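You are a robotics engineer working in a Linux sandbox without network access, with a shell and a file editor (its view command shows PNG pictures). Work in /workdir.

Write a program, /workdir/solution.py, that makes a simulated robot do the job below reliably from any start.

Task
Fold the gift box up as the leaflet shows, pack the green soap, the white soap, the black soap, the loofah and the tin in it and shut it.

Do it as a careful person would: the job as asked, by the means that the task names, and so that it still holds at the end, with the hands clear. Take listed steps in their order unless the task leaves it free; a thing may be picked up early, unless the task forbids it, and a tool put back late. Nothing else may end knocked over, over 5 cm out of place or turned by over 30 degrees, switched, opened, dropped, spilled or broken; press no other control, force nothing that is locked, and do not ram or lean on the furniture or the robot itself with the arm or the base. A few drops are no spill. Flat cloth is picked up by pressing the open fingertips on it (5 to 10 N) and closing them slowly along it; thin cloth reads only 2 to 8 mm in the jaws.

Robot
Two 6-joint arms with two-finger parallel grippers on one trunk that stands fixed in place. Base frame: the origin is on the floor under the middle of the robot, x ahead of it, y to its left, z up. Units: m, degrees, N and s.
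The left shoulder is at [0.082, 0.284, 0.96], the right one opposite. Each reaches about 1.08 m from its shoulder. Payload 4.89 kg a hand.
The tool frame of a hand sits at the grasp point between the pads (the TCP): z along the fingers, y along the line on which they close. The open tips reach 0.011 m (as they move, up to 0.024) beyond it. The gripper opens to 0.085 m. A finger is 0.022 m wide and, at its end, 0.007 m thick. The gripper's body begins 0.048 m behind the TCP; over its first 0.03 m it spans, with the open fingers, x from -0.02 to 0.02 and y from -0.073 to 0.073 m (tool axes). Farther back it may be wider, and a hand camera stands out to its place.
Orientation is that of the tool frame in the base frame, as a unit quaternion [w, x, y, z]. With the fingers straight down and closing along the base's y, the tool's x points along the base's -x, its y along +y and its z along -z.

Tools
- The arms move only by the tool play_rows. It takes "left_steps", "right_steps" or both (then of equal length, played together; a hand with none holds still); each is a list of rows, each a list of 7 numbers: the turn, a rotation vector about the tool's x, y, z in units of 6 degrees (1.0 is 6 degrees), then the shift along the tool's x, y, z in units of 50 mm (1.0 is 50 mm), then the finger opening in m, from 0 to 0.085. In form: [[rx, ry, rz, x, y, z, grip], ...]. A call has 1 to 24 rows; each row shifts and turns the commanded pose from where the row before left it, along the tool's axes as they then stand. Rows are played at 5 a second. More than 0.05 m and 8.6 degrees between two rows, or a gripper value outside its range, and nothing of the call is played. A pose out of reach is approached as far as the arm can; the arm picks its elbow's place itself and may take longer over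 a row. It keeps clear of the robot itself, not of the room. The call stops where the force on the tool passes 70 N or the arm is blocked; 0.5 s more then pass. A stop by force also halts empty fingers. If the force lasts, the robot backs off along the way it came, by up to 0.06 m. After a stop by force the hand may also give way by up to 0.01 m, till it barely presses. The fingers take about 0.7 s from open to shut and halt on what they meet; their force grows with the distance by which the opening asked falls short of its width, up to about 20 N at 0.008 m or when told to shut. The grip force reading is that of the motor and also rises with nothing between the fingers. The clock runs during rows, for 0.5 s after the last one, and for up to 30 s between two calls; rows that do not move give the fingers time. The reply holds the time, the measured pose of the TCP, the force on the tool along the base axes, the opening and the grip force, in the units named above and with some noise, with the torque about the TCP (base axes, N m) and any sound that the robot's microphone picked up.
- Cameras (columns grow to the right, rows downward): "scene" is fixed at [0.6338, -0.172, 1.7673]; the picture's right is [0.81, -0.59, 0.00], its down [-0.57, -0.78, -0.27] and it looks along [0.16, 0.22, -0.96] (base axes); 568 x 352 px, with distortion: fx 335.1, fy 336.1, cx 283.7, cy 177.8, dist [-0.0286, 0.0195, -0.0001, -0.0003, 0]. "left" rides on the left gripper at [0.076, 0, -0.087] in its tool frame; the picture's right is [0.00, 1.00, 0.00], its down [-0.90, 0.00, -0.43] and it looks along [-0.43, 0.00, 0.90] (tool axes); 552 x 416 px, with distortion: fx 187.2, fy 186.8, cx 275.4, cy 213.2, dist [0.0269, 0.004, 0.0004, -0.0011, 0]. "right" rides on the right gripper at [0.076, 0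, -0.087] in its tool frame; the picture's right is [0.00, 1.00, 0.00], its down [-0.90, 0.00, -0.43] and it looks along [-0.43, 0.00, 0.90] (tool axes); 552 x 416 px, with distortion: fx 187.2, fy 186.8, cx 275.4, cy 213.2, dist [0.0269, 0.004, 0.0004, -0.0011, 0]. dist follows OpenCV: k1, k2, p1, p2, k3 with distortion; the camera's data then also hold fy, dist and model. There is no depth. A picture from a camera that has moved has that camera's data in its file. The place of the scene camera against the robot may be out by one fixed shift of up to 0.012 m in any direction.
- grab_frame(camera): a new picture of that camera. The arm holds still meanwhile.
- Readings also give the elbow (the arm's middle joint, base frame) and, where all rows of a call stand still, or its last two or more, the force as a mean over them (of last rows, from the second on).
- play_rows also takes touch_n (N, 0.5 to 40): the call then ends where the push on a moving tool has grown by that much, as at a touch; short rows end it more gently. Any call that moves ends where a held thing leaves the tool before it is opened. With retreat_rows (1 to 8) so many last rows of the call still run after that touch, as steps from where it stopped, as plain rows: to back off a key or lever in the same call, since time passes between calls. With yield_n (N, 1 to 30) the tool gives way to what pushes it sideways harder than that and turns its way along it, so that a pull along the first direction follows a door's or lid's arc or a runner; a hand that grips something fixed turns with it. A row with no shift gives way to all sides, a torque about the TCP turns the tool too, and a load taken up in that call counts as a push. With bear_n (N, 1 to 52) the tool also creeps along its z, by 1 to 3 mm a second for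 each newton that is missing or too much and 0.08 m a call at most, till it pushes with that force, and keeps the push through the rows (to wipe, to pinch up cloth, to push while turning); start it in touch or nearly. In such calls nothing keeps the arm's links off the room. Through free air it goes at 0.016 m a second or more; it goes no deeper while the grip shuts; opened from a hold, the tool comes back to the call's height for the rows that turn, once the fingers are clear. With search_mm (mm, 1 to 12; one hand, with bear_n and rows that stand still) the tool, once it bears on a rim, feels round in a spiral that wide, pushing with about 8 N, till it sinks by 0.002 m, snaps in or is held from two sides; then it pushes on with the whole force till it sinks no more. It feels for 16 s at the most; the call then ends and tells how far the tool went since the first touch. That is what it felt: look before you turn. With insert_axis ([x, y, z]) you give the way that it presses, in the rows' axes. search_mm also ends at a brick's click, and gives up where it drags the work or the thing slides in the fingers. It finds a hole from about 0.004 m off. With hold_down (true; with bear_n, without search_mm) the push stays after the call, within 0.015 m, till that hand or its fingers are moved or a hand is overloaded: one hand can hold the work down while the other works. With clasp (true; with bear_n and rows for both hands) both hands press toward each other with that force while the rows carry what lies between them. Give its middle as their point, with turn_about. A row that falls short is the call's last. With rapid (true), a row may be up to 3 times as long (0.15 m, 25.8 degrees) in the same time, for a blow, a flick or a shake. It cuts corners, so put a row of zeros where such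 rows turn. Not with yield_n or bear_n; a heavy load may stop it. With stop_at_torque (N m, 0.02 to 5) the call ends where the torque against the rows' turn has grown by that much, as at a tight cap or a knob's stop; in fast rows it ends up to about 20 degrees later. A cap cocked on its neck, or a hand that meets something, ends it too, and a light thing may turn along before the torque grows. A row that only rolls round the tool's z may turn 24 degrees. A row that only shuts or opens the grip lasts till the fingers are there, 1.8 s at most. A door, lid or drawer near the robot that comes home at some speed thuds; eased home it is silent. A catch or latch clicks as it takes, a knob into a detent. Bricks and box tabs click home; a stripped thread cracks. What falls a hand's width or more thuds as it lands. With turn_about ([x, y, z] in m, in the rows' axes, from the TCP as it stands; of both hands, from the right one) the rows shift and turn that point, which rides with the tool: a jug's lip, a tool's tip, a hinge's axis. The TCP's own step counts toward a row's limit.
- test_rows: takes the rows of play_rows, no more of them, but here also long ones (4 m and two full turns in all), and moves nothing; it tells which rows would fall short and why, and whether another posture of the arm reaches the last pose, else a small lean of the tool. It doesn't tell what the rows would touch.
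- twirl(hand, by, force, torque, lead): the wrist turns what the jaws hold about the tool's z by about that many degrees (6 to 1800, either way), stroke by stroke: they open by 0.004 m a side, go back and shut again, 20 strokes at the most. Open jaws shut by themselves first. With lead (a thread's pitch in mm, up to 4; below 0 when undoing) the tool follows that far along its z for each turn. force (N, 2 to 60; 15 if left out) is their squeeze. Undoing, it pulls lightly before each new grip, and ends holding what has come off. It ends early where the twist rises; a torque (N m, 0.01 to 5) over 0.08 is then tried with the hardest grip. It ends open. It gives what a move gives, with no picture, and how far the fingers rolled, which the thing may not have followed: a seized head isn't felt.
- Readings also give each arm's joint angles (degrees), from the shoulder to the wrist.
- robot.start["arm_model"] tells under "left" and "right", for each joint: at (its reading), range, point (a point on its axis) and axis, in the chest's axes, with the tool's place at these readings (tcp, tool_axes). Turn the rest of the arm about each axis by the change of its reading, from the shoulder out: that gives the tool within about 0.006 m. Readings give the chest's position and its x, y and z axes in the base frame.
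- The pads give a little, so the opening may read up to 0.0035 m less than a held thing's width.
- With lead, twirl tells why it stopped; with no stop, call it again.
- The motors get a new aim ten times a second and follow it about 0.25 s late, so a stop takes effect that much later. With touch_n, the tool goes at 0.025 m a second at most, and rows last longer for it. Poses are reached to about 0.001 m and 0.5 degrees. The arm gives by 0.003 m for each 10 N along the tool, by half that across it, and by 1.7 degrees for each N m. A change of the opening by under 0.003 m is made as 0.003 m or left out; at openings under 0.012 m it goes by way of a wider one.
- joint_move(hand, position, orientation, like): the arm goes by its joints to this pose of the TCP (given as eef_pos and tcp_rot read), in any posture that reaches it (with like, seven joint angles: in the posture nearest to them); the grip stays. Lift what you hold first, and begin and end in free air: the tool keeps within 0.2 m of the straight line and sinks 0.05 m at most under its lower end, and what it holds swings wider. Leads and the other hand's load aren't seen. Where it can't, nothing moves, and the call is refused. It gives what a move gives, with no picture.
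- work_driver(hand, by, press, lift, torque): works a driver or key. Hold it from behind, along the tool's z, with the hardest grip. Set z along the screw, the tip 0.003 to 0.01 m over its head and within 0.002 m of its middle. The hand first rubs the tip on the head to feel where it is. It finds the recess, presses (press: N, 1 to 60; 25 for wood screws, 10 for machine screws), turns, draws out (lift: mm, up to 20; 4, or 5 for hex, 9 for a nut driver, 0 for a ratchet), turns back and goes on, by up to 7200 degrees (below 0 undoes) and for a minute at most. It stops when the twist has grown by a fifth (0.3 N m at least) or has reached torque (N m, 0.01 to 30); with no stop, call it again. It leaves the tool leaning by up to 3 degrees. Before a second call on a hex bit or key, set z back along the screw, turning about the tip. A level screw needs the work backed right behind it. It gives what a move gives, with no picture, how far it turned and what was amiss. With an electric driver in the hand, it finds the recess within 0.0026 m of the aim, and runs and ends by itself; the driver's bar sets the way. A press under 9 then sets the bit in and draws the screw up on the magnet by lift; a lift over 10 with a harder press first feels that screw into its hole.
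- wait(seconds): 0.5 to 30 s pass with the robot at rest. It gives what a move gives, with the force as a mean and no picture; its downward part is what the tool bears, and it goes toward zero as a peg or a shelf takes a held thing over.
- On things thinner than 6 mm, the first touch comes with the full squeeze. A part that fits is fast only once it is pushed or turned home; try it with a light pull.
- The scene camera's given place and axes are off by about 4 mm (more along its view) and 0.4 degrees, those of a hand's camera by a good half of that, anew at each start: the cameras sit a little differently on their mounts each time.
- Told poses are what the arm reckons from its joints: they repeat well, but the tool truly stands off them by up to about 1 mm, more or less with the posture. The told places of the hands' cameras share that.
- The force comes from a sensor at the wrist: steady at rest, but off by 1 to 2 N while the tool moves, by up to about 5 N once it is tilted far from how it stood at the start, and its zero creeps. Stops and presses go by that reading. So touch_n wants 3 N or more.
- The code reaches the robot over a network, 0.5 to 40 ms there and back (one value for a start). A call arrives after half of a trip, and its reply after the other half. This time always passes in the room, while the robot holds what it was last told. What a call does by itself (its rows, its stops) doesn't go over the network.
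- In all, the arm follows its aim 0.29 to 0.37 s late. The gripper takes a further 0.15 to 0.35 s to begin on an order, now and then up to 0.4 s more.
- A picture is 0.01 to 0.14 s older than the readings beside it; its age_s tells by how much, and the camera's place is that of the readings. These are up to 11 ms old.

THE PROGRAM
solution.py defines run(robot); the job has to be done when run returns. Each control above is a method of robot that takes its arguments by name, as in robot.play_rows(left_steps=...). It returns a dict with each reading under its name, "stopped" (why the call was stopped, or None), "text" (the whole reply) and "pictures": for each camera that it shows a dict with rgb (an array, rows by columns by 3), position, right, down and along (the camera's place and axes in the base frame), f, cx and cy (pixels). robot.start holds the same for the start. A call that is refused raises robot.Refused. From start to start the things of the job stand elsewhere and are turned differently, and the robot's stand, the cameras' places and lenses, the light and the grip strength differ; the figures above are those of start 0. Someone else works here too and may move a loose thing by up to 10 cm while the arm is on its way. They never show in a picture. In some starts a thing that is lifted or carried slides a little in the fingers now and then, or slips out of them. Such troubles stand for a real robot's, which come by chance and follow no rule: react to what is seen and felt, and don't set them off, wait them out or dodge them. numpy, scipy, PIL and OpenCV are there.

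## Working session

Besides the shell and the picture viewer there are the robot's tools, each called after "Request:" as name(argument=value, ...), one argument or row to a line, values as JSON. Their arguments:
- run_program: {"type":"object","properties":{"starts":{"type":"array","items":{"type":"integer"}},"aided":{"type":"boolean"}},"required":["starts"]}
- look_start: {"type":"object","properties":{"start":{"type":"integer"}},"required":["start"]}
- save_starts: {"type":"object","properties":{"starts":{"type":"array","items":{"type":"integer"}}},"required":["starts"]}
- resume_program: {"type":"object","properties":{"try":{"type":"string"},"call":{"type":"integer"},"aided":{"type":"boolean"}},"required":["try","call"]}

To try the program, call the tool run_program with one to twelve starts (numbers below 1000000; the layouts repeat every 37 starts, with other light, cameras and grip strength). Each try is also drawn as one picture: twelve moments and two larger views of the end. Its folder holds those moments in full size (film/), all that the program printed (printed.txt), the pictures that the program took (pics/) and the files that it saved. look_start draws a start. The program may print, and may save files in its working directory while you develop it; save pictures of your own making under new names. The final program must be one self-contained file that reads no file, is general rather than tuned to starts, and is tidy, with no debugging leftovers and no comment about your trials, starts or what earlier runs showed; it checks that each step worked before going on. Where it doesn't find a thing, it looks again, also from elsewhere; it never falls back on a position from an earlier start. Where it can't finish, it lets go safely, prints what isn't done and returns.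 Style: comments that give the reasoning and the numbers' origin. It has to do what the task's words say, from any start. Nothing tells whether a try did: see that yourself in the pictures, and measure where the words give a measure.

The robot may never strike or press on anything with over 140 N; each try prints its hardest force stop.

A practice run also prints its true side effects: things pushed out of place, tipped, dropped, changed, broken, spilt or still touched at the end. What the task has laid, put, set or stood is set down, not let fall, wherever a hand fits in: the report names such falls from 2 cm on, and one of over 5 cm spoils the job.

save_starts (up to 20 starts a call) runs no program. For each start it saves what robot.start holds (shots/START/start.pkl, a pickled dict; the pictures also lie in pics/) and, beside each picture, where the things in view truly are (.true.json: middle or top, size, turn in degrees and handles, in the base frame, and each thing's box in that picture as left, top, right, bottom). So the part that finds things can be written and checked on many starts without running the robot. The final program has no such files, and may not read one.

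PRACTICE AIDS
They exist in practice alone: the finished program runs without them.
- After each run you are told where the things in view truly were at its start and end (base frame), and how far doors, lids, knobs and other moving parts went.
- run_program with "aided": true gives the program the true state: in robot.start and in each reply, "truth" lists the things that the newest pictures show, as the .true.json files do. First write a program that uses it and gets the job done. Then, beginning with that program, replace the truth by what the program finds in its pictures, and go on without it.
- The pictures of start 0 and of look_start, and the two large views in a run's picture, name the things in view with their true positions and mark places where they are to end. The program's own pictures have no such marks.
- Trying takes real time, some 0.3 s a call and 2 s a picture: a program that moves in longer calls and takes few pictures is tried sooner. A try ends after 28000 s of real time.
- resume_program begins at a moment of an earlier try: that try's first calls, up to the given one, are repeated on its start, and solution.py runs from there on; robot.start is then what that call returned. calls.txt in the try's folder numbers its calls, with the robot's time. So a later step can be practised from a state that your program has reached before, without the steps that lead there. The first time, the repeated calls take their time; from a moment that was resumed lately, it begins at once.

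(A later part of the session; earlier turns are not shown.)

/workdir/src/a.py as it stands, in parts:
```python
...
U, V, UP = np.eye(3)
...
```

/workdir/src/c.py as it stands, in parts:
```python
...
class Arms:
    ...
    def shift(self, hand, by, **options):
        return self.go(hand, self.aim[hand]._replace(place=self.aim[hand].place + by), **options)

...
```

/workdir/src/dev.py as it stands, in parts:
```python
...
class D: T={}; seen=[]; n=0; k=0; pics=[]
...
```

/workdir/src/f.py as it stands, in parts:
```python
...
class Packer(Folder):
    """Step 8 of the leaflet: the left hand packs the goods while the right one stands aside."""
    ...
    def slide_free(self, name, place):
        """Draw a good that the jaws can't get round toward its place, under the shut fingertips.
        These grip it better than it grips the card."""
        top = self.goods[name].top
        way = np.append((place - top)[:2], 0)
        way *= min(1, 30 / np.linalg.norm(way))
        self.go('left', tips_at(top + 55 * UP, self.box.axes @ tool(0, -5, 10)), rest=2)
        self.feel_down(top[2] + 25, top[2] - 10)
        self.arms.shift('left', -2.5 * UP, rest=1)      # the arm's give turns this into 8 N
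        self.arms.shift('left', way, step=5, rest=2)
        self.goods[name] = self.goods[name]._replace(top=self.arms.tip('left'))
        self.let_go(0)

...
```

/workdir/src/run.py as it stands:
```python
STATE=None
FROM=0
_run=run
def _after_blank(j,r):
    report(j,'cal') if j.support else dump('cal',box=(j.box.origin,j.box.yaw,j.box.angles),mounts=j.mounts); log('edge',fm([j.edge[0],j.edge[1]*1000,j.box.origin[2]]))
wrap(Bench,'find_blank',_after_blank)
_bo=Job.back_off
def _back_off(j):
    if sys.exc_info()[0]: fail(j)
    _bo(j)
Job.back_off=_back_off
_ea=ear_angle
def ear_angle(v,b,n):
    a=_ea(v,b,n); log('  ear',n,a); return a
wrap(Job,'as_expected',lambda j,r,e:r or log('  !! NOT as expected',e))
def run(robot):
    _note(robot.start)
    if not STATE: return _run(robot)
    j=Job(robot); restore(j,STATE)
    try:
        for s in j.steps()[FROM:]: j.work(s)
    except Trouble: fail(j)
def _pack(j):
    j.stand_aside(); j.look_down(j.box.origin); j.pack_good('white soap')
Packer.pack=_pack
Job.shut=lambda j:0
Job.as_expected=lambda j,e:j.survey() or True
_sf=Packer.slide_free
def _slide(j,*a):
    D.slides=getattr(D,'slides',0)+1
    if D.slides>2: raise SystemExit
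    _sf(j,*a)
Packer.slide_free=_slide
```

```bash
cd /workdir; ./L 1 | cut -c1-130
```

```text
== 060_start16
locate #248 t=490 white true=(68.0,31.1,20.9) y-93 tilt0 err=(-0.3,-0.2,2.1) m=0.81
  felt (68.5,32.5,22.1)
  slid #257 white soap (49.0,-26.0,3.0)
look #260 t=511 box=(741.5,9.0) 0.6 err=(0.5,-0.7) 0.6 sh=0.97 FS=93 NS=93 FW=89/89 BW=38 LID=1/-1 NWG=89/87 FWG=90/88 FL=67/66
locate #264 t=516 white true=(67.8,31.3,20.9) y-93 tilt0 err=(-0.3,-0.5,2.1) m=0.82
  felt (67.7,31.1,45.8)
  pick False (-92.2,0.0,0.0,40.0) 6 white true=(67.8,31.3,20.9) y-93 tilt0 err=(-0.3,-0.5,2.1) m=0.82 w=46.4 (67.7,31.0,74.9)
look #273 t=528 box=(741.6,9.2) 0.6 err=(0.6,-0.5) 0.6 sh=0.96 FS=93 NS=92 FW=89/89 BW=38 LID=2/-1 NWG=89/87 FWG=90/88 FL=67/66
locate #277 t=533 white true=(67.7,31.2,20.9) y-93 tilt0 err=(0.0,-0.5,2.1) m=0.82
  felt (67.7,31.2,22.0)
  slid #284 white soap (49.0,-26.0,3.0)
look #287 t=552 box=(741.6,9.2) 0.6 err=(0.6,-0.5) 0.6 sh=0.96 FS=93 NS=92 FW=89/89 BW=37 LID=2/-1 NWG=89/87 FWG=89/88 FL=67/66
locate #291 t=557 white true=(67.7,31.1,20.9) y-93 tilt0 err=(-0.5,-1.2,2.1) m=0.82
  felt (67.4,29.7,46.0)
  laid #296 white soap (-92.2,0.0,0.0,40.0) 6
look #299 t=568 box=(741.1,9.1) 0.7 err=(0.1,-0.6) -0.1 sh=0.96 FS=93 NS=93 FW=89/89 BW=37 LID=3/-1 NWG=89/87 FWG=89/88 FL=67/66
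locate #303 t=574 white true=(68.2,31.1,20.9) y-93 tilt0 err=(-0.6,-1.1,2.1) m=0.81
  felt (67.6,29.8,47.5)
  laid #308 white soap (-1.9,0.0,90.0,56.0) 6
look #311 t=585 box=(740.9,9.3) 0.7 err=(-0.1,-0.4) -0.1 sh=0.97 FS=93 NS=92 FW=89/89 BW=37 LID=3/-1 NWG=89/87 FWG=89/88 FL=67/66
locate #315 t=590 white true=(68.4,30.9,20.9) y-93 tilt0 err=(-0.9,-0.9,2.1) m=0.83
  felt (68.0,30.4,22.0)
  slid #322 white soap (49.0,-26.0,3.0)
look #325 t=609 box=(741.0,9.2) 0.6 err=(-0.0,-0.5) -0.2 sh=0.97 FS=93 NS=92 FW=89/89 BW=37 LID=3/-1 NWG=89/87 FWG=89/88 FL=66/66
locate #329 t=614 white true=(68.4,31.1,20.9) y-93 tilt0 err=(-1.2,-1.1,2.1) m=0.81
  felt (67.2,29.4,47.4)
  laid #334 white soap (-1.8,0.0,90.0,56.0) 6
look #337 t=626 box=(740.9,9.2) 0.7 err=(-0.1,-0.5) -0.1 sh=0.96 FS=93 NS=92 FW=89/89 BW=36 LID=4/-1 NWG=89/87 FWG=89/88 FL=66/66
locate #341 t=631 white true=(68.5,30.9,20.9) y-93 tilt0 err=(-1.0,-1.0,2.1) m=0.83
  felt (68.3,30.5,45.8)
  laid #346 white soap (-92.0,0.0,0.0,40.0) 6
look #349 t=642 box=(741.1,8.9) 0.6 err=(0.1,-0.8) -0.2 sh=0.97 FS=93 NS=92 FW=89/89 BW=36 LID=4/-1 NWG=89/87 FWG=89/88 FL=66/66
locate #353 t=647 white true=(68.3,31.4,20.9) y-93 tilt0 err=(-1.0,-1.1,2.1) m=0.82
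  felt (67.6,31.2,22.0)
  slid #360 white soap (49.0,-26.0,3.0)
look #363 t=666 box=(741.0,9.1) 0.6 err=(-0.0,-0.6) -0.2 sh=0.96 FS=93 NS=92 FW=89/89 BW=36 LID=4/-1 NWG=89/87 FWG=89/88 FL=66/66
locate #367 t=671 white true=(68.4,30.1,20.9) y-93 tilt0 err=(-1.3,-0.3,2.1) m=0.82
  felt (66.8,30.0,46.0)
  laid #372 white soap (-92.0,0.0,0.0,40.0) 6
look #375 t=682 box=(741.0,9.0) 0.7 err=(-0.0,-0.7) -0.1 sh=0.97 FS=92 NS=92 FW=89/89 BW=36 LID=4/-1 NWG=89/87 FWG=89/88 FL=66/66
locate #379 t=688 white true=(68.4,30.2,20.9) y-93 tilt0 err=(-0.9,-0.1,2.1) m=0.82
  felt (67.5,30.0,47.7)
  laid #384 white soap (-1.6,0.0,90.0,56.0) 6
look #387 t=699 box=(741.1,8.9) 0.6 err=(0.1,-0.8) -0.2 sh=0.95 FS=92 NS=92 FW=89/89 BW=36 LID=4/-1 NWG=89/87 FWG=89/88 FL=66/66
locate #391 t=704 white true=(68.3,30.3,20.9) y-93 tilt0 err=(-0.8,-0.1,2.1) m=0.83
  felt (67.5,32.2,22.1)
  slid #398 white soap (49.0,-26.0,3.0)
look #401 t=723 box=(741.0,8.9) 0.6 err=(0.0,-0.8) -0.2 sh=0.97 FS=92 NS=92 FW=89/89 BW=36 LID=4/-1 NWG=89/87 FWG=89/88 FL=66/66
<run_path>.Trouble: the white soap could not be packed ['work', '_pack', 'pack_good']
  fail #402 l p=(12.0,149.4,159.5) F=(-0.8,0.6,0.1) w=85.0 r p=(-0.1,-342.8,261.2) F=(1.1,0.6,0.5) w=85.0 
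look #409 t=733 box=(740.9,8.8) 0.6 err=(-0.1,-0.9) -0.2 sh=0.96 FS=92 NS=92 FW=89/89 BW=36 LID=4/-1 NWG=89/87 FWG=89/88 FL=66/66
locate #416 t=742 white true=(68.4,30.4,20.9) y-93 tilt0 err=(-0.9,-0.2,2.1) m=0.83
  felt (68.0,31.4,22.0)
  slid #423 white soap (49.0,-26.0,3.0)
look #426 t=760 box=(741.1,8.7) 0.6 err=(0.1,-0.5) -0.2 sh=0.97 FS=93 NS=92 FW=88/89 BW=36 LID=4/-1 NWG=89/87 FWG=89/88 FL=66/66
locate #430 t=765 white true=(67.3,29.6,20.9) y-93 tilt0 err=(-0.7,-1.3,2.1) m=0.82
  felt (66.6,28.1,40.5)
  pick False (-91.9,0.0,0.0,40.0) 6 white true=(70.3,29.6,20.9) y-94 tilt0 err=(-3.7,-1.3,2.1) m=0.82 w=46.0 (66.6,28.0,75.0)
look #439 t=778 box=(743.6,9.1) 0.0 err=(0.6,-1.1) 0.8 sh=0.96 FS=92 NS=92 FW=89/89 BW=36 LID=4/-1 NWG=89/87 FWG=89/88 FL=66/66
locate #443 t=783 white true=(67.4,29.8,20.9) y-93 tilt0 err=(-0.5,-1.0,2.1) m=0.83
  felt (67.2,29.6,22.3)
  slid #450 white soap (49.0,-26.0,3.0)
look #453 t=802 box=(743.6,9.1) 0.0 err=(-0.4,-0.6) 0.0 sh=0.97 FS=93 NS=92 FW=88/89 BW=36 LID=4/-1 NWG=89/87 FWG=89/88 FL=66/66
locate #457 t=807 white true=(67.4,29.9,20.9) y-93 tilt0 err=(-0.3,-1.3,2.1) m=0.82
  felt (67.3,28.8,45.9)
  laid #462 white soap (-92.3,0.0,0.0,40.0) 6
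look #465 t=818 box=(743.6,9.2) 0.0 err=(-0.4,-0.5) 0.0 sh=0.97 FS=93 NS=92 FW=89/89 BW=36 LID=4/-1 NWG=89/87 FWG=89/88 FL=66/66
locate #469 t=823 white true=(67.4,29.8,20.9) y-93 tilt0 err=(-0.7,-1.0,2.1) m=0.83
  felt (66.9,28.2,47.6)
  laid #474 white soap (-2.5,0.0,90.0,56.0) 6
look #477 t=834 box=(743.7,9.2) 0.0 err=(-0.3,-0.5) 0.0 sh=0.96 FS=92 NS=92 FW=89/89 BW=36 LID=4/-1 NWG=89/87 FWG=89/88 FL=66/66
locate #481 t=839 white true=(67.3,29.7,20.9) y-93 tilt0 err=(-0.6,-1.1,2.1) m=0.82
  felt (66.9,29.5,22.1)
  slid #488 white soap (49.0,-26.0,3.0)
look #491 t=858 box=(743.6,9.1) 0.1 err=(-0.4,-0.6) 0.1 sh=0.95 FS=92 NS=92 FW=89/89 BW=36 LID=4/-1 NWG=89/87 FWG=89/88 FL=66/66
locate #495 t=863 white true=(67.4,28.8,20.9) y-93 tilt0 err=(-0.8,-1.4,2.1) m=0.83
  felt (66.5,27.3,47.4)
  laid #500 white soap (-2.5,0.0,90.0,56.0) 6
look #503 t=874 box=(743.6,9.1) 0.0 err=(-0.4,-0.6) 0.0 sh=0.96 FS=93 NS=93 FW=89/89 BW=36 LID=4/-1 NWG=89/87 FWG=89/88 FL=66/66
locate #507 t=880 white true=(67.4,28.9,20.9) y-93 tilt0 err=(-0.8,-1.1,2.1) m=0.83
  felt (66.8,27.6,47.6)
  laid #512 white soap (-2.2,0.0,90.0,56.0) 6
look #515 t=890 box=(743.8,8.9) -0.0 err=(-0.2,-0.8) -0.0 sh=0.96 FS=93 NS=92 FW=89/89 BW=36 LID=4/-1 NWG=89/87 FWG=89/88 FL=66/66
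locate #519 t=896 white true=(67.2,29.1,20.9) y-93 tilt0 err=(-0.9,-0.9,2.1) m=0.83
  felt (66.3,29.5,22.1)
  slid #526 white soap (49.0,-26.0,3.0)
look #529 t=914 box=(743.8,8.6) -0.0 err=(-0.2,-1.1) -0.0 sh=0.95 FS=93 NS=93 FW=89/89 BW=36 LID=4/-1 NWG=89/87 FWG=89/88 FL=66/66
locate #533 t=920 white true=(66.2,28.5,20.9) y-92 tilt0 err=(-0.2,-1.2,2.1) m=0.83
  felt (66.8,27.2,22.1)
  slid #540 white soap (49.0,-26.0,3.0)
look #543 t=939 box=(743.7,8.7) 0.0 err=(-0.3,-0.5) 0.0 sh=0.96 FS=92 NS=92 FW=89/89 BW=36 LID=4/-1 NWG=89/87 FWG=89/88 FL=66/66
locate #547 t=944 white true=(66.3,26.3,20.9) y-92 tilt0 err=(-0.5,-0.9,2.1) m=0.84
  felt (66.0,24.8,41.8)
  pick False (-2.3,0.0,90.0,56.0) 6 white true=(66.3,26.3,20.9) y-92 tilt0 err=(-0.5,-0.9,2.1) m=0.84 w=61.9 (65.6,24.8,74.9)
look #556 t=957 box=(743.9,8.6) -0.0 err=(-0.1,-0.6) -0.0 sh=0.97 FS=93 NS=92 FW=89/89 BW=36 LID=4/-1 NWG=89/87 FWG=89/88 FL=66/66
locate #560 t=962 white true=(66.1,26.5,20.9) y-92 tilt0 err=(-0.2,-0.4,2.1) m=0.85
  felt (66.4,27.1,22.3)
  slid #567 white soap (49.0,-26.0,3.0)
look #570 t=981 box=(743.8,8.6) -0.0 err=(-0.2,-0.6) -0.0 sh=0.97 FS=93 NS=92 FW=89/89 BW=36 LID=4/-1 NWG=89/87 FWG=89/88 FL=66/66
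<run_path>.Trouble: the white soap could not be packed ['work', '_pack', 'pack_good']
  fail #571 l p=(9.8,149.5,159.6) F=(-0.4,-0.0,-0.2) w=84.8 r p=(-1.5,-342.7,261.4) F=(0.7,1.1,0.3) w=85.0 
look #578 t=991 box=(743.8,8.4) -0.0 err=(-0.2,-0.8) -0.0 sh=0.98 FS=92 NS=92 FW=89/89 BW=36 LID=4/-1 NWG=89/87 FWG=89/88 FL=66/66
locate #585 t=1000 white true=(66.2,25.6,20.9) y-92 tilt0 err=(-0.5,-0.6,2.1) m=0.85
  felt (66.9,26.7,22.1)
  slid #592 white soap (49.0,-26.0,3.0)
look #595 t=1018 box=(743.8,8.2) -0.0 err=(-0.2,-1.0) -0.0 sh=0.95 FS=92 NS=93 FW=89/89 BW=36 LID=4/-1 NWG=89/87 FWG=89/88 FL=66/6
locate #599 t=1024 white true=(66.2,24.8,20.9) y-92 tilt0 err=(-0.7,-0.9,2.1) m=0.85
  felt (65.3,23.6,41.6)
  pick False (-2.0,0.0,90.0,56.0) 6 white true=(66.2,24.8,20.9) y-92 tilt0 err=(-0.7,-0.9,2.1) m=0.85 w=61.9 (65.2,24.0,75.5)
look #608 t=1036 box=(743.9,8.0) -0.0 err=(-0.1,-1.2) -0.0 sh=0.97 FS=92 NS=93 FW=88/89 BW=36 LID=4/-1 NWG=89/87 FWG=89/88 FL=66/6
locate #612 t=1042 white true=(66.0,25.0,20.9) y-92 tilt0 err=(-0.5,-0.2,2.1) m=0.85
  felt (66.1,25.9,22.0)
  slid #619 white soap (49.0,-26.0,3.0)
look #622 t=1062 box=(744.0,7.9) -0.0 err=(-0.0,-0.8) -0.0 sh=0.96 FS=92 NS=93 FW=89/89 BW=36 LID=4/-1 NWG=89/87 FWG=89/88 FL=66/6
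locate #626 t=1067 white true=(66.0,24.1,20.9) y-92 tilt0 err=(-0.9,-1.3,2.1) m=0.86
  felt (64.7,22.8,41.6)
  laid #631 white soap (-1.8,0.0,90.0,56.0) 6
look #634 t=1079 box=(743.9,7.8) -0.0 err=(-0.1,-0.9) -0.0 sh=0.97 FS=92 NS=93 FW=89/89 BW=36 LID=4/-1 NWG=89/87 FWG=89/88 FL=66/6
locate #638 t=1085 white true=(66.1,24.3,20.9) y-92 tilt0 err=(-0.5,-1.1,2.1) m=0.85
  felt (66.4,22.7,46.0)
  laid #643 white soap (-91.7,0.0,0.0,40.0) 6
look #646 t=1097 box=(744.0,8.0) -0.1 err=(0.0,-0.7) -0.1 sh=0.96 FS=93 NS=92 FW=89/89 BW=36 LID=4/-1 NWG=89/87 FWG=89/88 FL=66/66
locate #650 t=1102 white true=(65.9,24.2,20.9) y-92 tilt0 err=(-0.4,-0.9,2.1) m=0.86
  felt (65.6,24.3,22.2)
  slid #657 white soap (49.0,-26.0,3.0)
look #660 t=1121 box=(744.1,7.7) -0.1 err=(0.1,-0.5) -0.1 sh=0.97 FS=92 NS=92 FW=89/89 BW=36 LID=4/-1 NWG=89/87 FWG=89/88 FL=66/66
locate #664 t=1127 white true=(65.8,23.4,20.9) y-92 tilt0 err=(-0.6,-1.0,2.1) m=0.87
  felt (65.0,22.3,46.0)
  laid #669 white soap (-91.9,0.0,0.0,40.0) 6
look #672 t=1139 box=(744.2,7.6) -0.2 err=(0.2,-0.6) 0.6 sh=0.97 FS=93 NS=92 FW=89/89 BW=36 LID=4/-1 NWG=89/87 FWG=89/88 FL=66/66
locate #676 t=1144 white true=(65.7,23.6,20.9) y-92 tilt0 err=(-0.5,-0.5,2.1) m=0.85
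  felt (64.6,22.2,41.5)
  laid #681 white soap (-1.8,0.0,90.0,56.0) 6
look #684 t=1156 box=(744.4,7.8) -0.1 err=(0.4,-0.4) 0.7 sh=0.96 FS=93 NS=93 FW=89/89 BW=36 LID=4/-1 NWG=89/87 FWG=89/88 FL=66/66
locate #688 t=1161 white true=(65.6,23.4,20.9) y-92 tilt0 err=(-0.1,-0.6,2.1) m=0.86
  felt (65.5,23.8,22.2)
  slid #695 white soap (49.0,-26.0,3.0)
look #698 t=1180 box=(744.3,7.3) -0.1 err=(0.3,-0.9) 0.7 sh=0.97 FS=93 NS=92 FW=89/89 BW=36 LID=4/-1 NWG=89/87 FWG=89/88 FL=66/66
locate #702 t=1185 white true=(65.6,22.9,20.9) y-92 tilt0 err=(-0.8,-1.5,2.1) m=0.87
  felt (65.6,22.1,22.1)
  slid #709 white soap (49.0,-26.0,3.0)
look #712 t=1203 box=(744.2,7.1) -0.1 err=(0.2,-0.6) 0.7 sh=0.95 FS=93 NS=92 FW=89/89 BW=36 LID=4/-1 NWG=89/87 FWG=89/88 FL=66/66
locate #716 t=1208 white true=(64.8,20.1,20.9) y-92 tilt0 err=(-0.2,-0.7,2.1) m=0.87
  felt (64.1,18.6,8.5)
  grip l 46 -> 55.9 F=24
  pick True (-1.7,0.0,90.0,56.0) 6 white true=(64.8,19.1,20.9) y-92 tilt0 err=(-0.2,0.3,2.1) m=0.87 w=55.9 (64.5,19.6,10.7)
  felt (50.0,-11.6,10.6)
locate #731 t=1234 white true=(50.8,-10.9,20.9) y-90 tilt0 err=(-0.5,-0.7,2.1) m=0.90
  felt (50.2,-11.8,4.4)
  grip l 30 -> 40.0 F=25
  pick True (-90.7,0.0,0.0,40.0) 6 white true=(49.8,-11.9,20.9) y-90 tilt0 err=(0.5,0.0,-1.5) m=0.87 w=40.0 (49.8,-12.0,7.6)
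  felt (48.1,-26.7,7.7)
<run_path>.Trouble: the white soap could not be packed ['work', '_pack', 'pack_good']
  fail #744 l p=(48.0,-26.6,75.4) F=(0.3,0.2,-1.0) w=46.0 r p=(-2.0,-343.5,259.1) F=(1.5,0.5,-0.3) w=85.0 BW=39 WT=91
look #751 t=1265 box=(744.6,7.3) -0.2 err=(0.6,-0.4) 0.6 sh=0.96 FS=93 NS=92 FW=89/89 BW=36 LID=4/-1 NWG=89/87 FWG=89/88 FL=66/66
<run_path>.Trouble: three tries to pack the goods failed ['run', 'work']
  fail #751 l p=(8.5,149.6,160.4) F=(-0.3,-0.2,-0.1) w=84.8 r p=(10.5,-190.5,239.4) F=(0.8,-1.1,0.1) w=85.0 WT=91
Trying to pack the goods: the white soap could not be packed.
Trying to pack the goods: the white soap could not be packed.
Trying to pack the goods: the white soap could not be packed.
```

```bash
cd /workdir && python3 - <<'E'
s=open('src/f.py').read()
s=s.replace('''        self.arms.shift('left', way, step=5, rest=2)
''','''        self.arms.shift('left', -2.5 * UP, rest=1)      # the arm's give turns this into 8 N
        self.arms.shift('left', way, step=5, rest=2)
''')
open('src/f.py','w').write(s)
E
cat >> src/run.py <<'E'
_sf=Packer.slide_free
def _slide(j,*a):
    D.slides=getattr(D,'slides',0)+1
    if D.slides>2: raise SystemExit
    _sf(j,*a)
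Packer.slide_free=_slide
E
./B 059 241 10
```

```text
(no output)
```

Request:
resume_program(
  try="059_start16",
  call=241,
  aided=true,
)

```text
start 16: the program ran to its end; ended at 600 s after 77 calls; force stops 0; side effects: none; picture: runs/061_start16/film.png
truly, at the start (base frame, m): gift box middle [0.805, 0.001, 0.741], turned -176.0 degrees; green soap middle [0.731, 0.274, 0.758], turned -85.0 degrees; gift box inside top [0.806, -0.001, 0.743], turned -176.0 degrees; white soap middle [0.819, 0.276, 0.758], turned -96.0 degrees; black soap middle [0.907, 0.277, 0.758], turned -84.0 degrees; loofah middle [0.867, 0.36, 0.758], turned -89.0 degrees; tin middle [0.767, 0.357, 0.758], turned -89.0 degrees; goods board middle [0.818, 0.314, 0.744], turned -89.0 degrees; gift box right back ear middle [0.693, -0.1, 0.741], turned to 0.0 degrees (shut 90.0, open 0.0); gift box right side middle [0.686, -0.007, 0.741], turned to 0.0 degrees (shut 90.0, open 0.0); gift box right lid wing middle [0.709, -0.192, 0.741], turned to 0.0 degrees (shut 90.0, open 0.0); gift box right front ear middle [0.68, 0.09, 0.741], turned to -0.0 degrees (shut 90.0, open 0.0); gift box inner wall middle [0.796, 0.146, 0.741], turned to 0.0 degrees (shut 90.0, open 0.0); gift box back wall middle [0.812, -0.093, 0.741], turned to -0.0 degrees (shut 90.0, open 0.0); gift box wall top middle [0.797, 0.121, 0.741], turned to -0.0 degrees (shut 90.0, open 0.0); gift box lid middle [0.818, -0.182, 0.741], turned to 0.0 degrees (shut 90.0, open 0.0)
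truly, at the end (base frame, m): gift box middle [0.737, -0.007, 0.741], turned 180.0 degrees; green soap middle [0.688, -0.033, 0.752], turned 90.0 degrees; gift box inside top [0.737, -0.009, 0.743], turned 180.0 degrees; white soap middle [0.786, -0.033, 0.752], turned -90.0 degrees; black soap middle [0.907, 0.277, 0.758], turned -84.0 degrees; loofah middle [0.867, 0.36, 0.758], turned -89.0 degrees; tin middle [0.767, 0.357, 0.758], turned -89.0 degrees; gift box lid flap middle [0.737, -0.213, 0.87], turned to 65.6 degrees (shut 90.0, open 0.0); gift box wall top middle [0.737, 0.061, 0.787], turned to 90.4 degrees (shut 90.0, open 0.0); gift box front wall middle [0.737, 0.065, 0.764], turned to 89.4 degrees (shut 90.0, open 0.0); gift box inner wall middle [0.737, 0.058, 0.764], turned to 88.7 degrees (shut 90.0, open 0.0); gift box lid middle [0.737, -0.166, 0.811], turned to -0.6 degrees (shut 90.0, open 0.0); gift box right front ear middle [0.67, 0.061, 0.764], turned to 89.6 degrees (shut 90.0, open 0.0); gift box left lid wing middle [0.83, -0.157, 0.826], turned to 87.5 degrees (shut 90.0, open 0.0); gift box right lid wing middle [0.644, -0.157, 0.826], turned to 87.4 degrees (shut 90.0, open 0.0); gift box left side middle [0.833, -0.007, 0.764], turned to 90.8 degrees (shut 90.0, open 0.0)
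truly, parts that move: gift box right back ear turns from 90 (shut) to 0 (open) degrees: 0 at the start, 0 to 88.8 on the way, 88.7 at the end; gift box right side turns from 90 (shut) to 0 (open) degrees: 0 at the start, 0 to 90.5 on the way, 90.5 at the end; gift box right lid wing turns from 90 (shut) to 0 (open) degrees: 0 at the start, 0 to 87.4 on the way, 87.4 at the end; gift box right front ear turns from 90 (shut) to 0 (open) degrees: -0 at the start, -0 to 89.6 on the way, 89.6 at the end; gift box inner wall turns from 90 (shut) to 0 (open) degrees: 0 at the start, 0 to 88.7 on the way, 88.7 at the end; gift box back wall turns from 90 (shut) to 0 (open) degrees: -0 at the start, -0 to 39.1 on the way, 39.1 at the end; gift box wall top turns from 90 (shut) to 0 (open) degrees: -0 at the start, -0 to 90.4 on the way, 90.4 at the end; gift box lid turns from 90 (shut) to 0 (open) degrees: 0 at the start, -0.6 to 0 on the way, -0.6 at the end
```

```bash
cd /workdir; ./L 1 | cut -c1-100 | head -24
```

```text
== 061_start16
locate #248 t=490 white true=(68.0,31.1,20.9) y-93 tilt0 err=(-0.4,-0.1,2.1) m=0.82
  felt (68.1,31.7,22.2)
  slid #258 white soap (49.0,-26.0,3.0)
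look #261 t=512 box=(737.4,-7.3) 0.3 err=(0.2,-1.0) 0.1 sh=0.96 FS=92/91 NS=93 FW=89/89 BW=38 LID=1/
locate #265 t=517 white true=(66.7,26.0,20.9) y-92 tilt0 err=(-1.1,-0.3,2.1) m=0.86
  felt (66.5,27.2,22.1)
  slid #273 white soap (49.0,-26.0,3.0)
look #276 t=538 box=(737.3,-7.7) 0.2 err=(0.0,-0.8) 0.2 sh=0.97 FS=93/91 NS=93/90 FW=88/89 BW=38 LID
locate #280 t=544 white true=(57.7,-0.5,20.9) y-92 tilt0 err=(-0.4,-0.3,2.1) m=0.89
  felt (57.9,-0.5,2.6)
  grip l 46 -> 55.9 F=24
  pick True (-2.3,0.0,90.0,56.0) 16 white true=(57.7,-0.5,20.9) y-92 tilt0 err=(-0.2,-0.4,-2.5) m=0.
  felt (49.3,-12.5,5.0)
locate #296 t=570 white true=(48.7,-12.5,20.9) y-90 tilt0 err=(0.3,-0.5,2.1) m=0.90
  felt (48.6,-13.2,4.0)
  grip l 30 -> 40.0 F=25
  pick True (-89.6,0.0,0.0,40.0) 6 white true=(48.7,-12.5,20.9) y-89 tilt0 err=(0.2,-0.9,-1.5) m=0.8
  felt (48.6,-25.5,7.1)
locate #312 t=593 white true=(48.6,-25.5,20.9) y-90 tilt0 err=(-0.6,0.3,2.1) m=0.88
look #315 t=598 box=(737.5,-8.0) 0.2 err=(0.3,-1.1) 0.2 sh=0.98 FS=93/91 NS=92 FW=88/89 BW=37 LID=2/
look #318 t=600 box=(737.4,-7.9) 0.2 err=(0.3,-1.0) 0.2 sh=0.98 FS=93/91 NS=92 FW=88/89 BW=37 LID=3/
```

```bash
cd /workdir && sed -i "s|self.arms.shift('left', -2.5 \* UP, rest=1)      # the arm's give turns this into 8 N|self.arms.shift('left', -1.3 * UP, rest=1)      # 4 N; under a harder press the box follows|" src/f.py && grep -n "4 N; under" src/f.py && ./B 059 241 10
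```

```text
220:        self.arms.shift('left', -1.3 * UP, rest=1)      # 4 N; under a harder press the box follows
```

Request:
resume_program(
  try="059_start16",
  call=241,
  aided=true,
)

```text
start 16: the program ran to its end; ended at 599 s after 77 calls; force stops 0; side effects: none; picture: runs/062_start16/film.png
truly, at the start (base frame, m): gift box middle [0.805, 0.001, 0.741], turned -176.0 degrees; green soap middle [0.731, 0.274, 0.758], turned -85.0 degrees; gift box inside top [0.806, -0.001, 0.743], turned -176.0 degrees; white soap middle [0.819, 0.276, 0.758], turned -96.0 degrees; black soap middle [0.907, 0.277, 0.758], turned -84.0 degrees; loofah middle [0.867, 0.36, 0.758], turned -89.0 degrees; tin middle [0.767, 0.357, 0.758], turned -89.0 degrees; goods board middle [0.818, 0.314, 0.744], turned -89.0 degrees; gift box right back ear middle [0.693, -0.1, 0.741], turned to 0.0 degrees (shut 90.0, open 0.0); gift box right side middle [0.686, -0.007, 0.741], turned to 0.0 degrees (shut 90.0, open 0.0); gift box right lid wing middle [0.709, -0.192, 0.741], turned to 0.0 degrees (shut 90.0, open 0.0); gift box right front ear middle [0.68, 0.09, 0.741], turned to -0.0 degrees (shut 90.0, open 0.0); gift box inner wall middle [0.796, 0.146, 0.741], turned to 0.0 degrees (shut 90.0, open 0.0); gift box back wall middle [0.812, -0.093, 0.741], turned to -0.0 degrees (shut 90.0, open 0.0); gift box wall top middle [0.797, 0.121, 0.741], turned to -0.0 degrees (shut 90.0, open 0.0); gift box lid middle [0.818, -0.182, 0.741], turned to 0.0 degrees (shut 90.0, open 0.0)
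truly, at the end (base frame, m): gift box middle [0.738, -0.003, 0.741], turned 180.0 degrees; green soap middle [0.689, -0.028, 0.752], turned 90.0 degrees; gift box inside top [0.738, -0.004, 0.743], turned 180.0 degrees; white soap middle [0.788, -0.029, 0.752], turned -89.0 degrees; black soap middle [0.907, 0.277, 0.758], turned -84.0 degrees; loofah middle [0.867, 0.36, 0.758], turned -89.0 degrees; tin middle [0.767, 0.357, 0.758], turned -89.0 degrees; gift box lid flap middle [0.738, -0.209, 0.87], turned to 65.6 degrees (shut 90.0, open 0.0); gift box wall top middle [0.738, 0.066, 0.787], turned to 90.4 degrees (shut 90.0, open 0.0); gift box front wall middle [0.738, 0.069, 0.764], turned to 89.4 degrees (shut 90.0, open 0.0); gift box inner wall middle [0.738, 0.062, 0.764], turned to 88.7 degrees (shut 90.0, open 0.0); gift box lid middle [0.738, -0.161, 0.811], turned to -0.6 degrees (shut 90.0, open 0.0); gift box right front ear middle [0.671, 0.066, 0.764], turned to 89.6 degrees (shut 90.0, open 0.0); gift box left lid wing middle [0.831, -0.153, 0.826], turned to 87.5 degrees (shut 90.0, open 0.0); gift box right lid wing middle [0.645, -0.153, 0.826], turned to 87.4 degrees (shut 90.0, open 0.0); gift box left side middle [0.834, -0.003, 0.764], turned to 90.8 degrees (shut 90.0, open 0.0)
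truly, parts that move: gift box right back ear turns from 90 (shut) to 0 (open) degrees: 0 at the start, 0 to 88.8 on the way, 88.7 at the end; gift box right side turns from 90 (shut) to 0 (open) degrees: 0 at the start, 0 to 90.5 on the way, 90.5 at the end; gift box right lid wing turns from 90 (shut) to 0 (open) degrees: 0 at the start, 0 to 87.4 on the way, 87.4 at the end; gift box right front ear turns from 90 (shut) to 0 (open) degrees: -0 at the start, -0 to 89.6 on the way, 89.6 at the end; gift box inner wall turns from 90 (shut) to 0 (open) degrees: 0 at the start, 0 to 88.7 on the way, 88.7 at the end; gift box back wall turns from 90 (shut) to 0 (open) degrees: -0 at the start, -0 to 39.1 on the way, 39.1 at the end; gift box wall top turns from 90 (shut) to 0 (open) degrees: -0 at the start, -0 to 90.4 on the way, 90.4 at the end; gift box lid turns from 90 (shut) to 0 (open) degrees: 0 at the start, -0.6 to 0 on the way, -0.6 at the end
```

```bash
cd /workdir; ./L 1 | cut -c1-80 | head -12
```

```text
== 062_start16
locate #248 t=490 white true=(68.0,31.1,20.9) y-93 tilt0 err=(-0.1,-0.2,2.1) m=0
  felt (69.1,32.5,22.2)
  slid #258 white soap (49.0,-26.0,3.0)
look #261 t=512 box=(740.7,4.8) 0.5 err=(0.1,-0.9) 0.1 sh=0.94 FS=93/91 NS=92 FW
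locate #265 t=517 white true=(62.5,16.7,20.9) y-92 tilt0 err=(-0.5,-1.0,2.1) m=0
  felt (62.4,16.6,22.1)
  slid #273 white soap (49.0,-26.0,3.0)
look #276 t=537 box=(738.2,-3.3) 0.1 err=(0.1,-0.4) 0.1 sh=0.97 FS=93/91 NS=92 F
locate #280 t=542 white true=(57.8,1.2,20.9) y-92 tilt0 err=(-0.1,-0.2,2.1) m=0.
  felt (57.7,1.1,2.5)
  grip l 46 -> 55.9 F=24
```

```bash
cd /workdir && ls && wc -l src/*.py && cat B && cat dev/run_all.py
```

```text
B
L
LL
M
__pycache__
cam.py
dev
pics
rect.py
runs
shots
solution.py
src
start0
tab.py
  112 src/a.py
  356 src/b.py
  138 src/c.py
  147 src/d.py
   86 src/dev.py
  294 src/e.py
  304 src/f.py
   48 src/g.py
   33 src/run.py
   89 src/z.py
 1607 total
#!/usr/bin/env python3
"B [final | RUN TAG-or-call]: build solution.py"
import sys,glob,py_compile
a=sys.argv[1:]; rd=lambda f:open(f).read()
s=''.join(rd(f) for f in sorted(glob.glob('/workdir/src/[a-h].py')))
s+=rd('/workdir/src/z.py')
if a!=['final']:
    r=rd('/workdir/src/run.py')
    if a:
        l=[l for l in open(sorted(glob.glob('/workdir/runs/%s*'%a[0]))[0]+'/state.txt') if l.startswith('(%s,'%a[1])][-1]
        r=r.replace('STATE=None','STATE='+l.strip()).replace('FROM=0','FROM='+a[2])
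    s+=rd('/workdir/src/dev.py')+r
open('/workdir/solution.py','w').write(s); py_compile.compile('/workdir/solution.py',doraise=True)
STATE=None
FROM=0
_run=run
def _after_blank(j,r):
    report(j,'cal') if j.support else dump('cal',box=(j.box.origin,j.box.yaw,j.box.angles),mounts=j.mounts); log('edge',fm([j.edge[0],j.edge[1]*1000,j.box.origin[2]]))
wrap(Bench,'find_blank',_after_blank)
_bo=Job.back_off
def _back_off(j):
    if sys.exc_info()[0]: fail(j)
    _bo(j)
Job.back_off=_back_off
_ea=ear_angle
def ear_angle(v,b,n):
    a=_ea(v,b,n); log('  ear',n,a); return a
wrap(Job,'as_expected',lambda j,r,e:r or log('  !! NOT as expected',e))
def run(robot):
    _note(robot.start)
    if not STATE: return _run(robot)
    j=Job(robot); restore(j,STATE)
    try:
        for s in j.steps()[FROM:]: j.work(s)
    except Trouble: fail(j)
```

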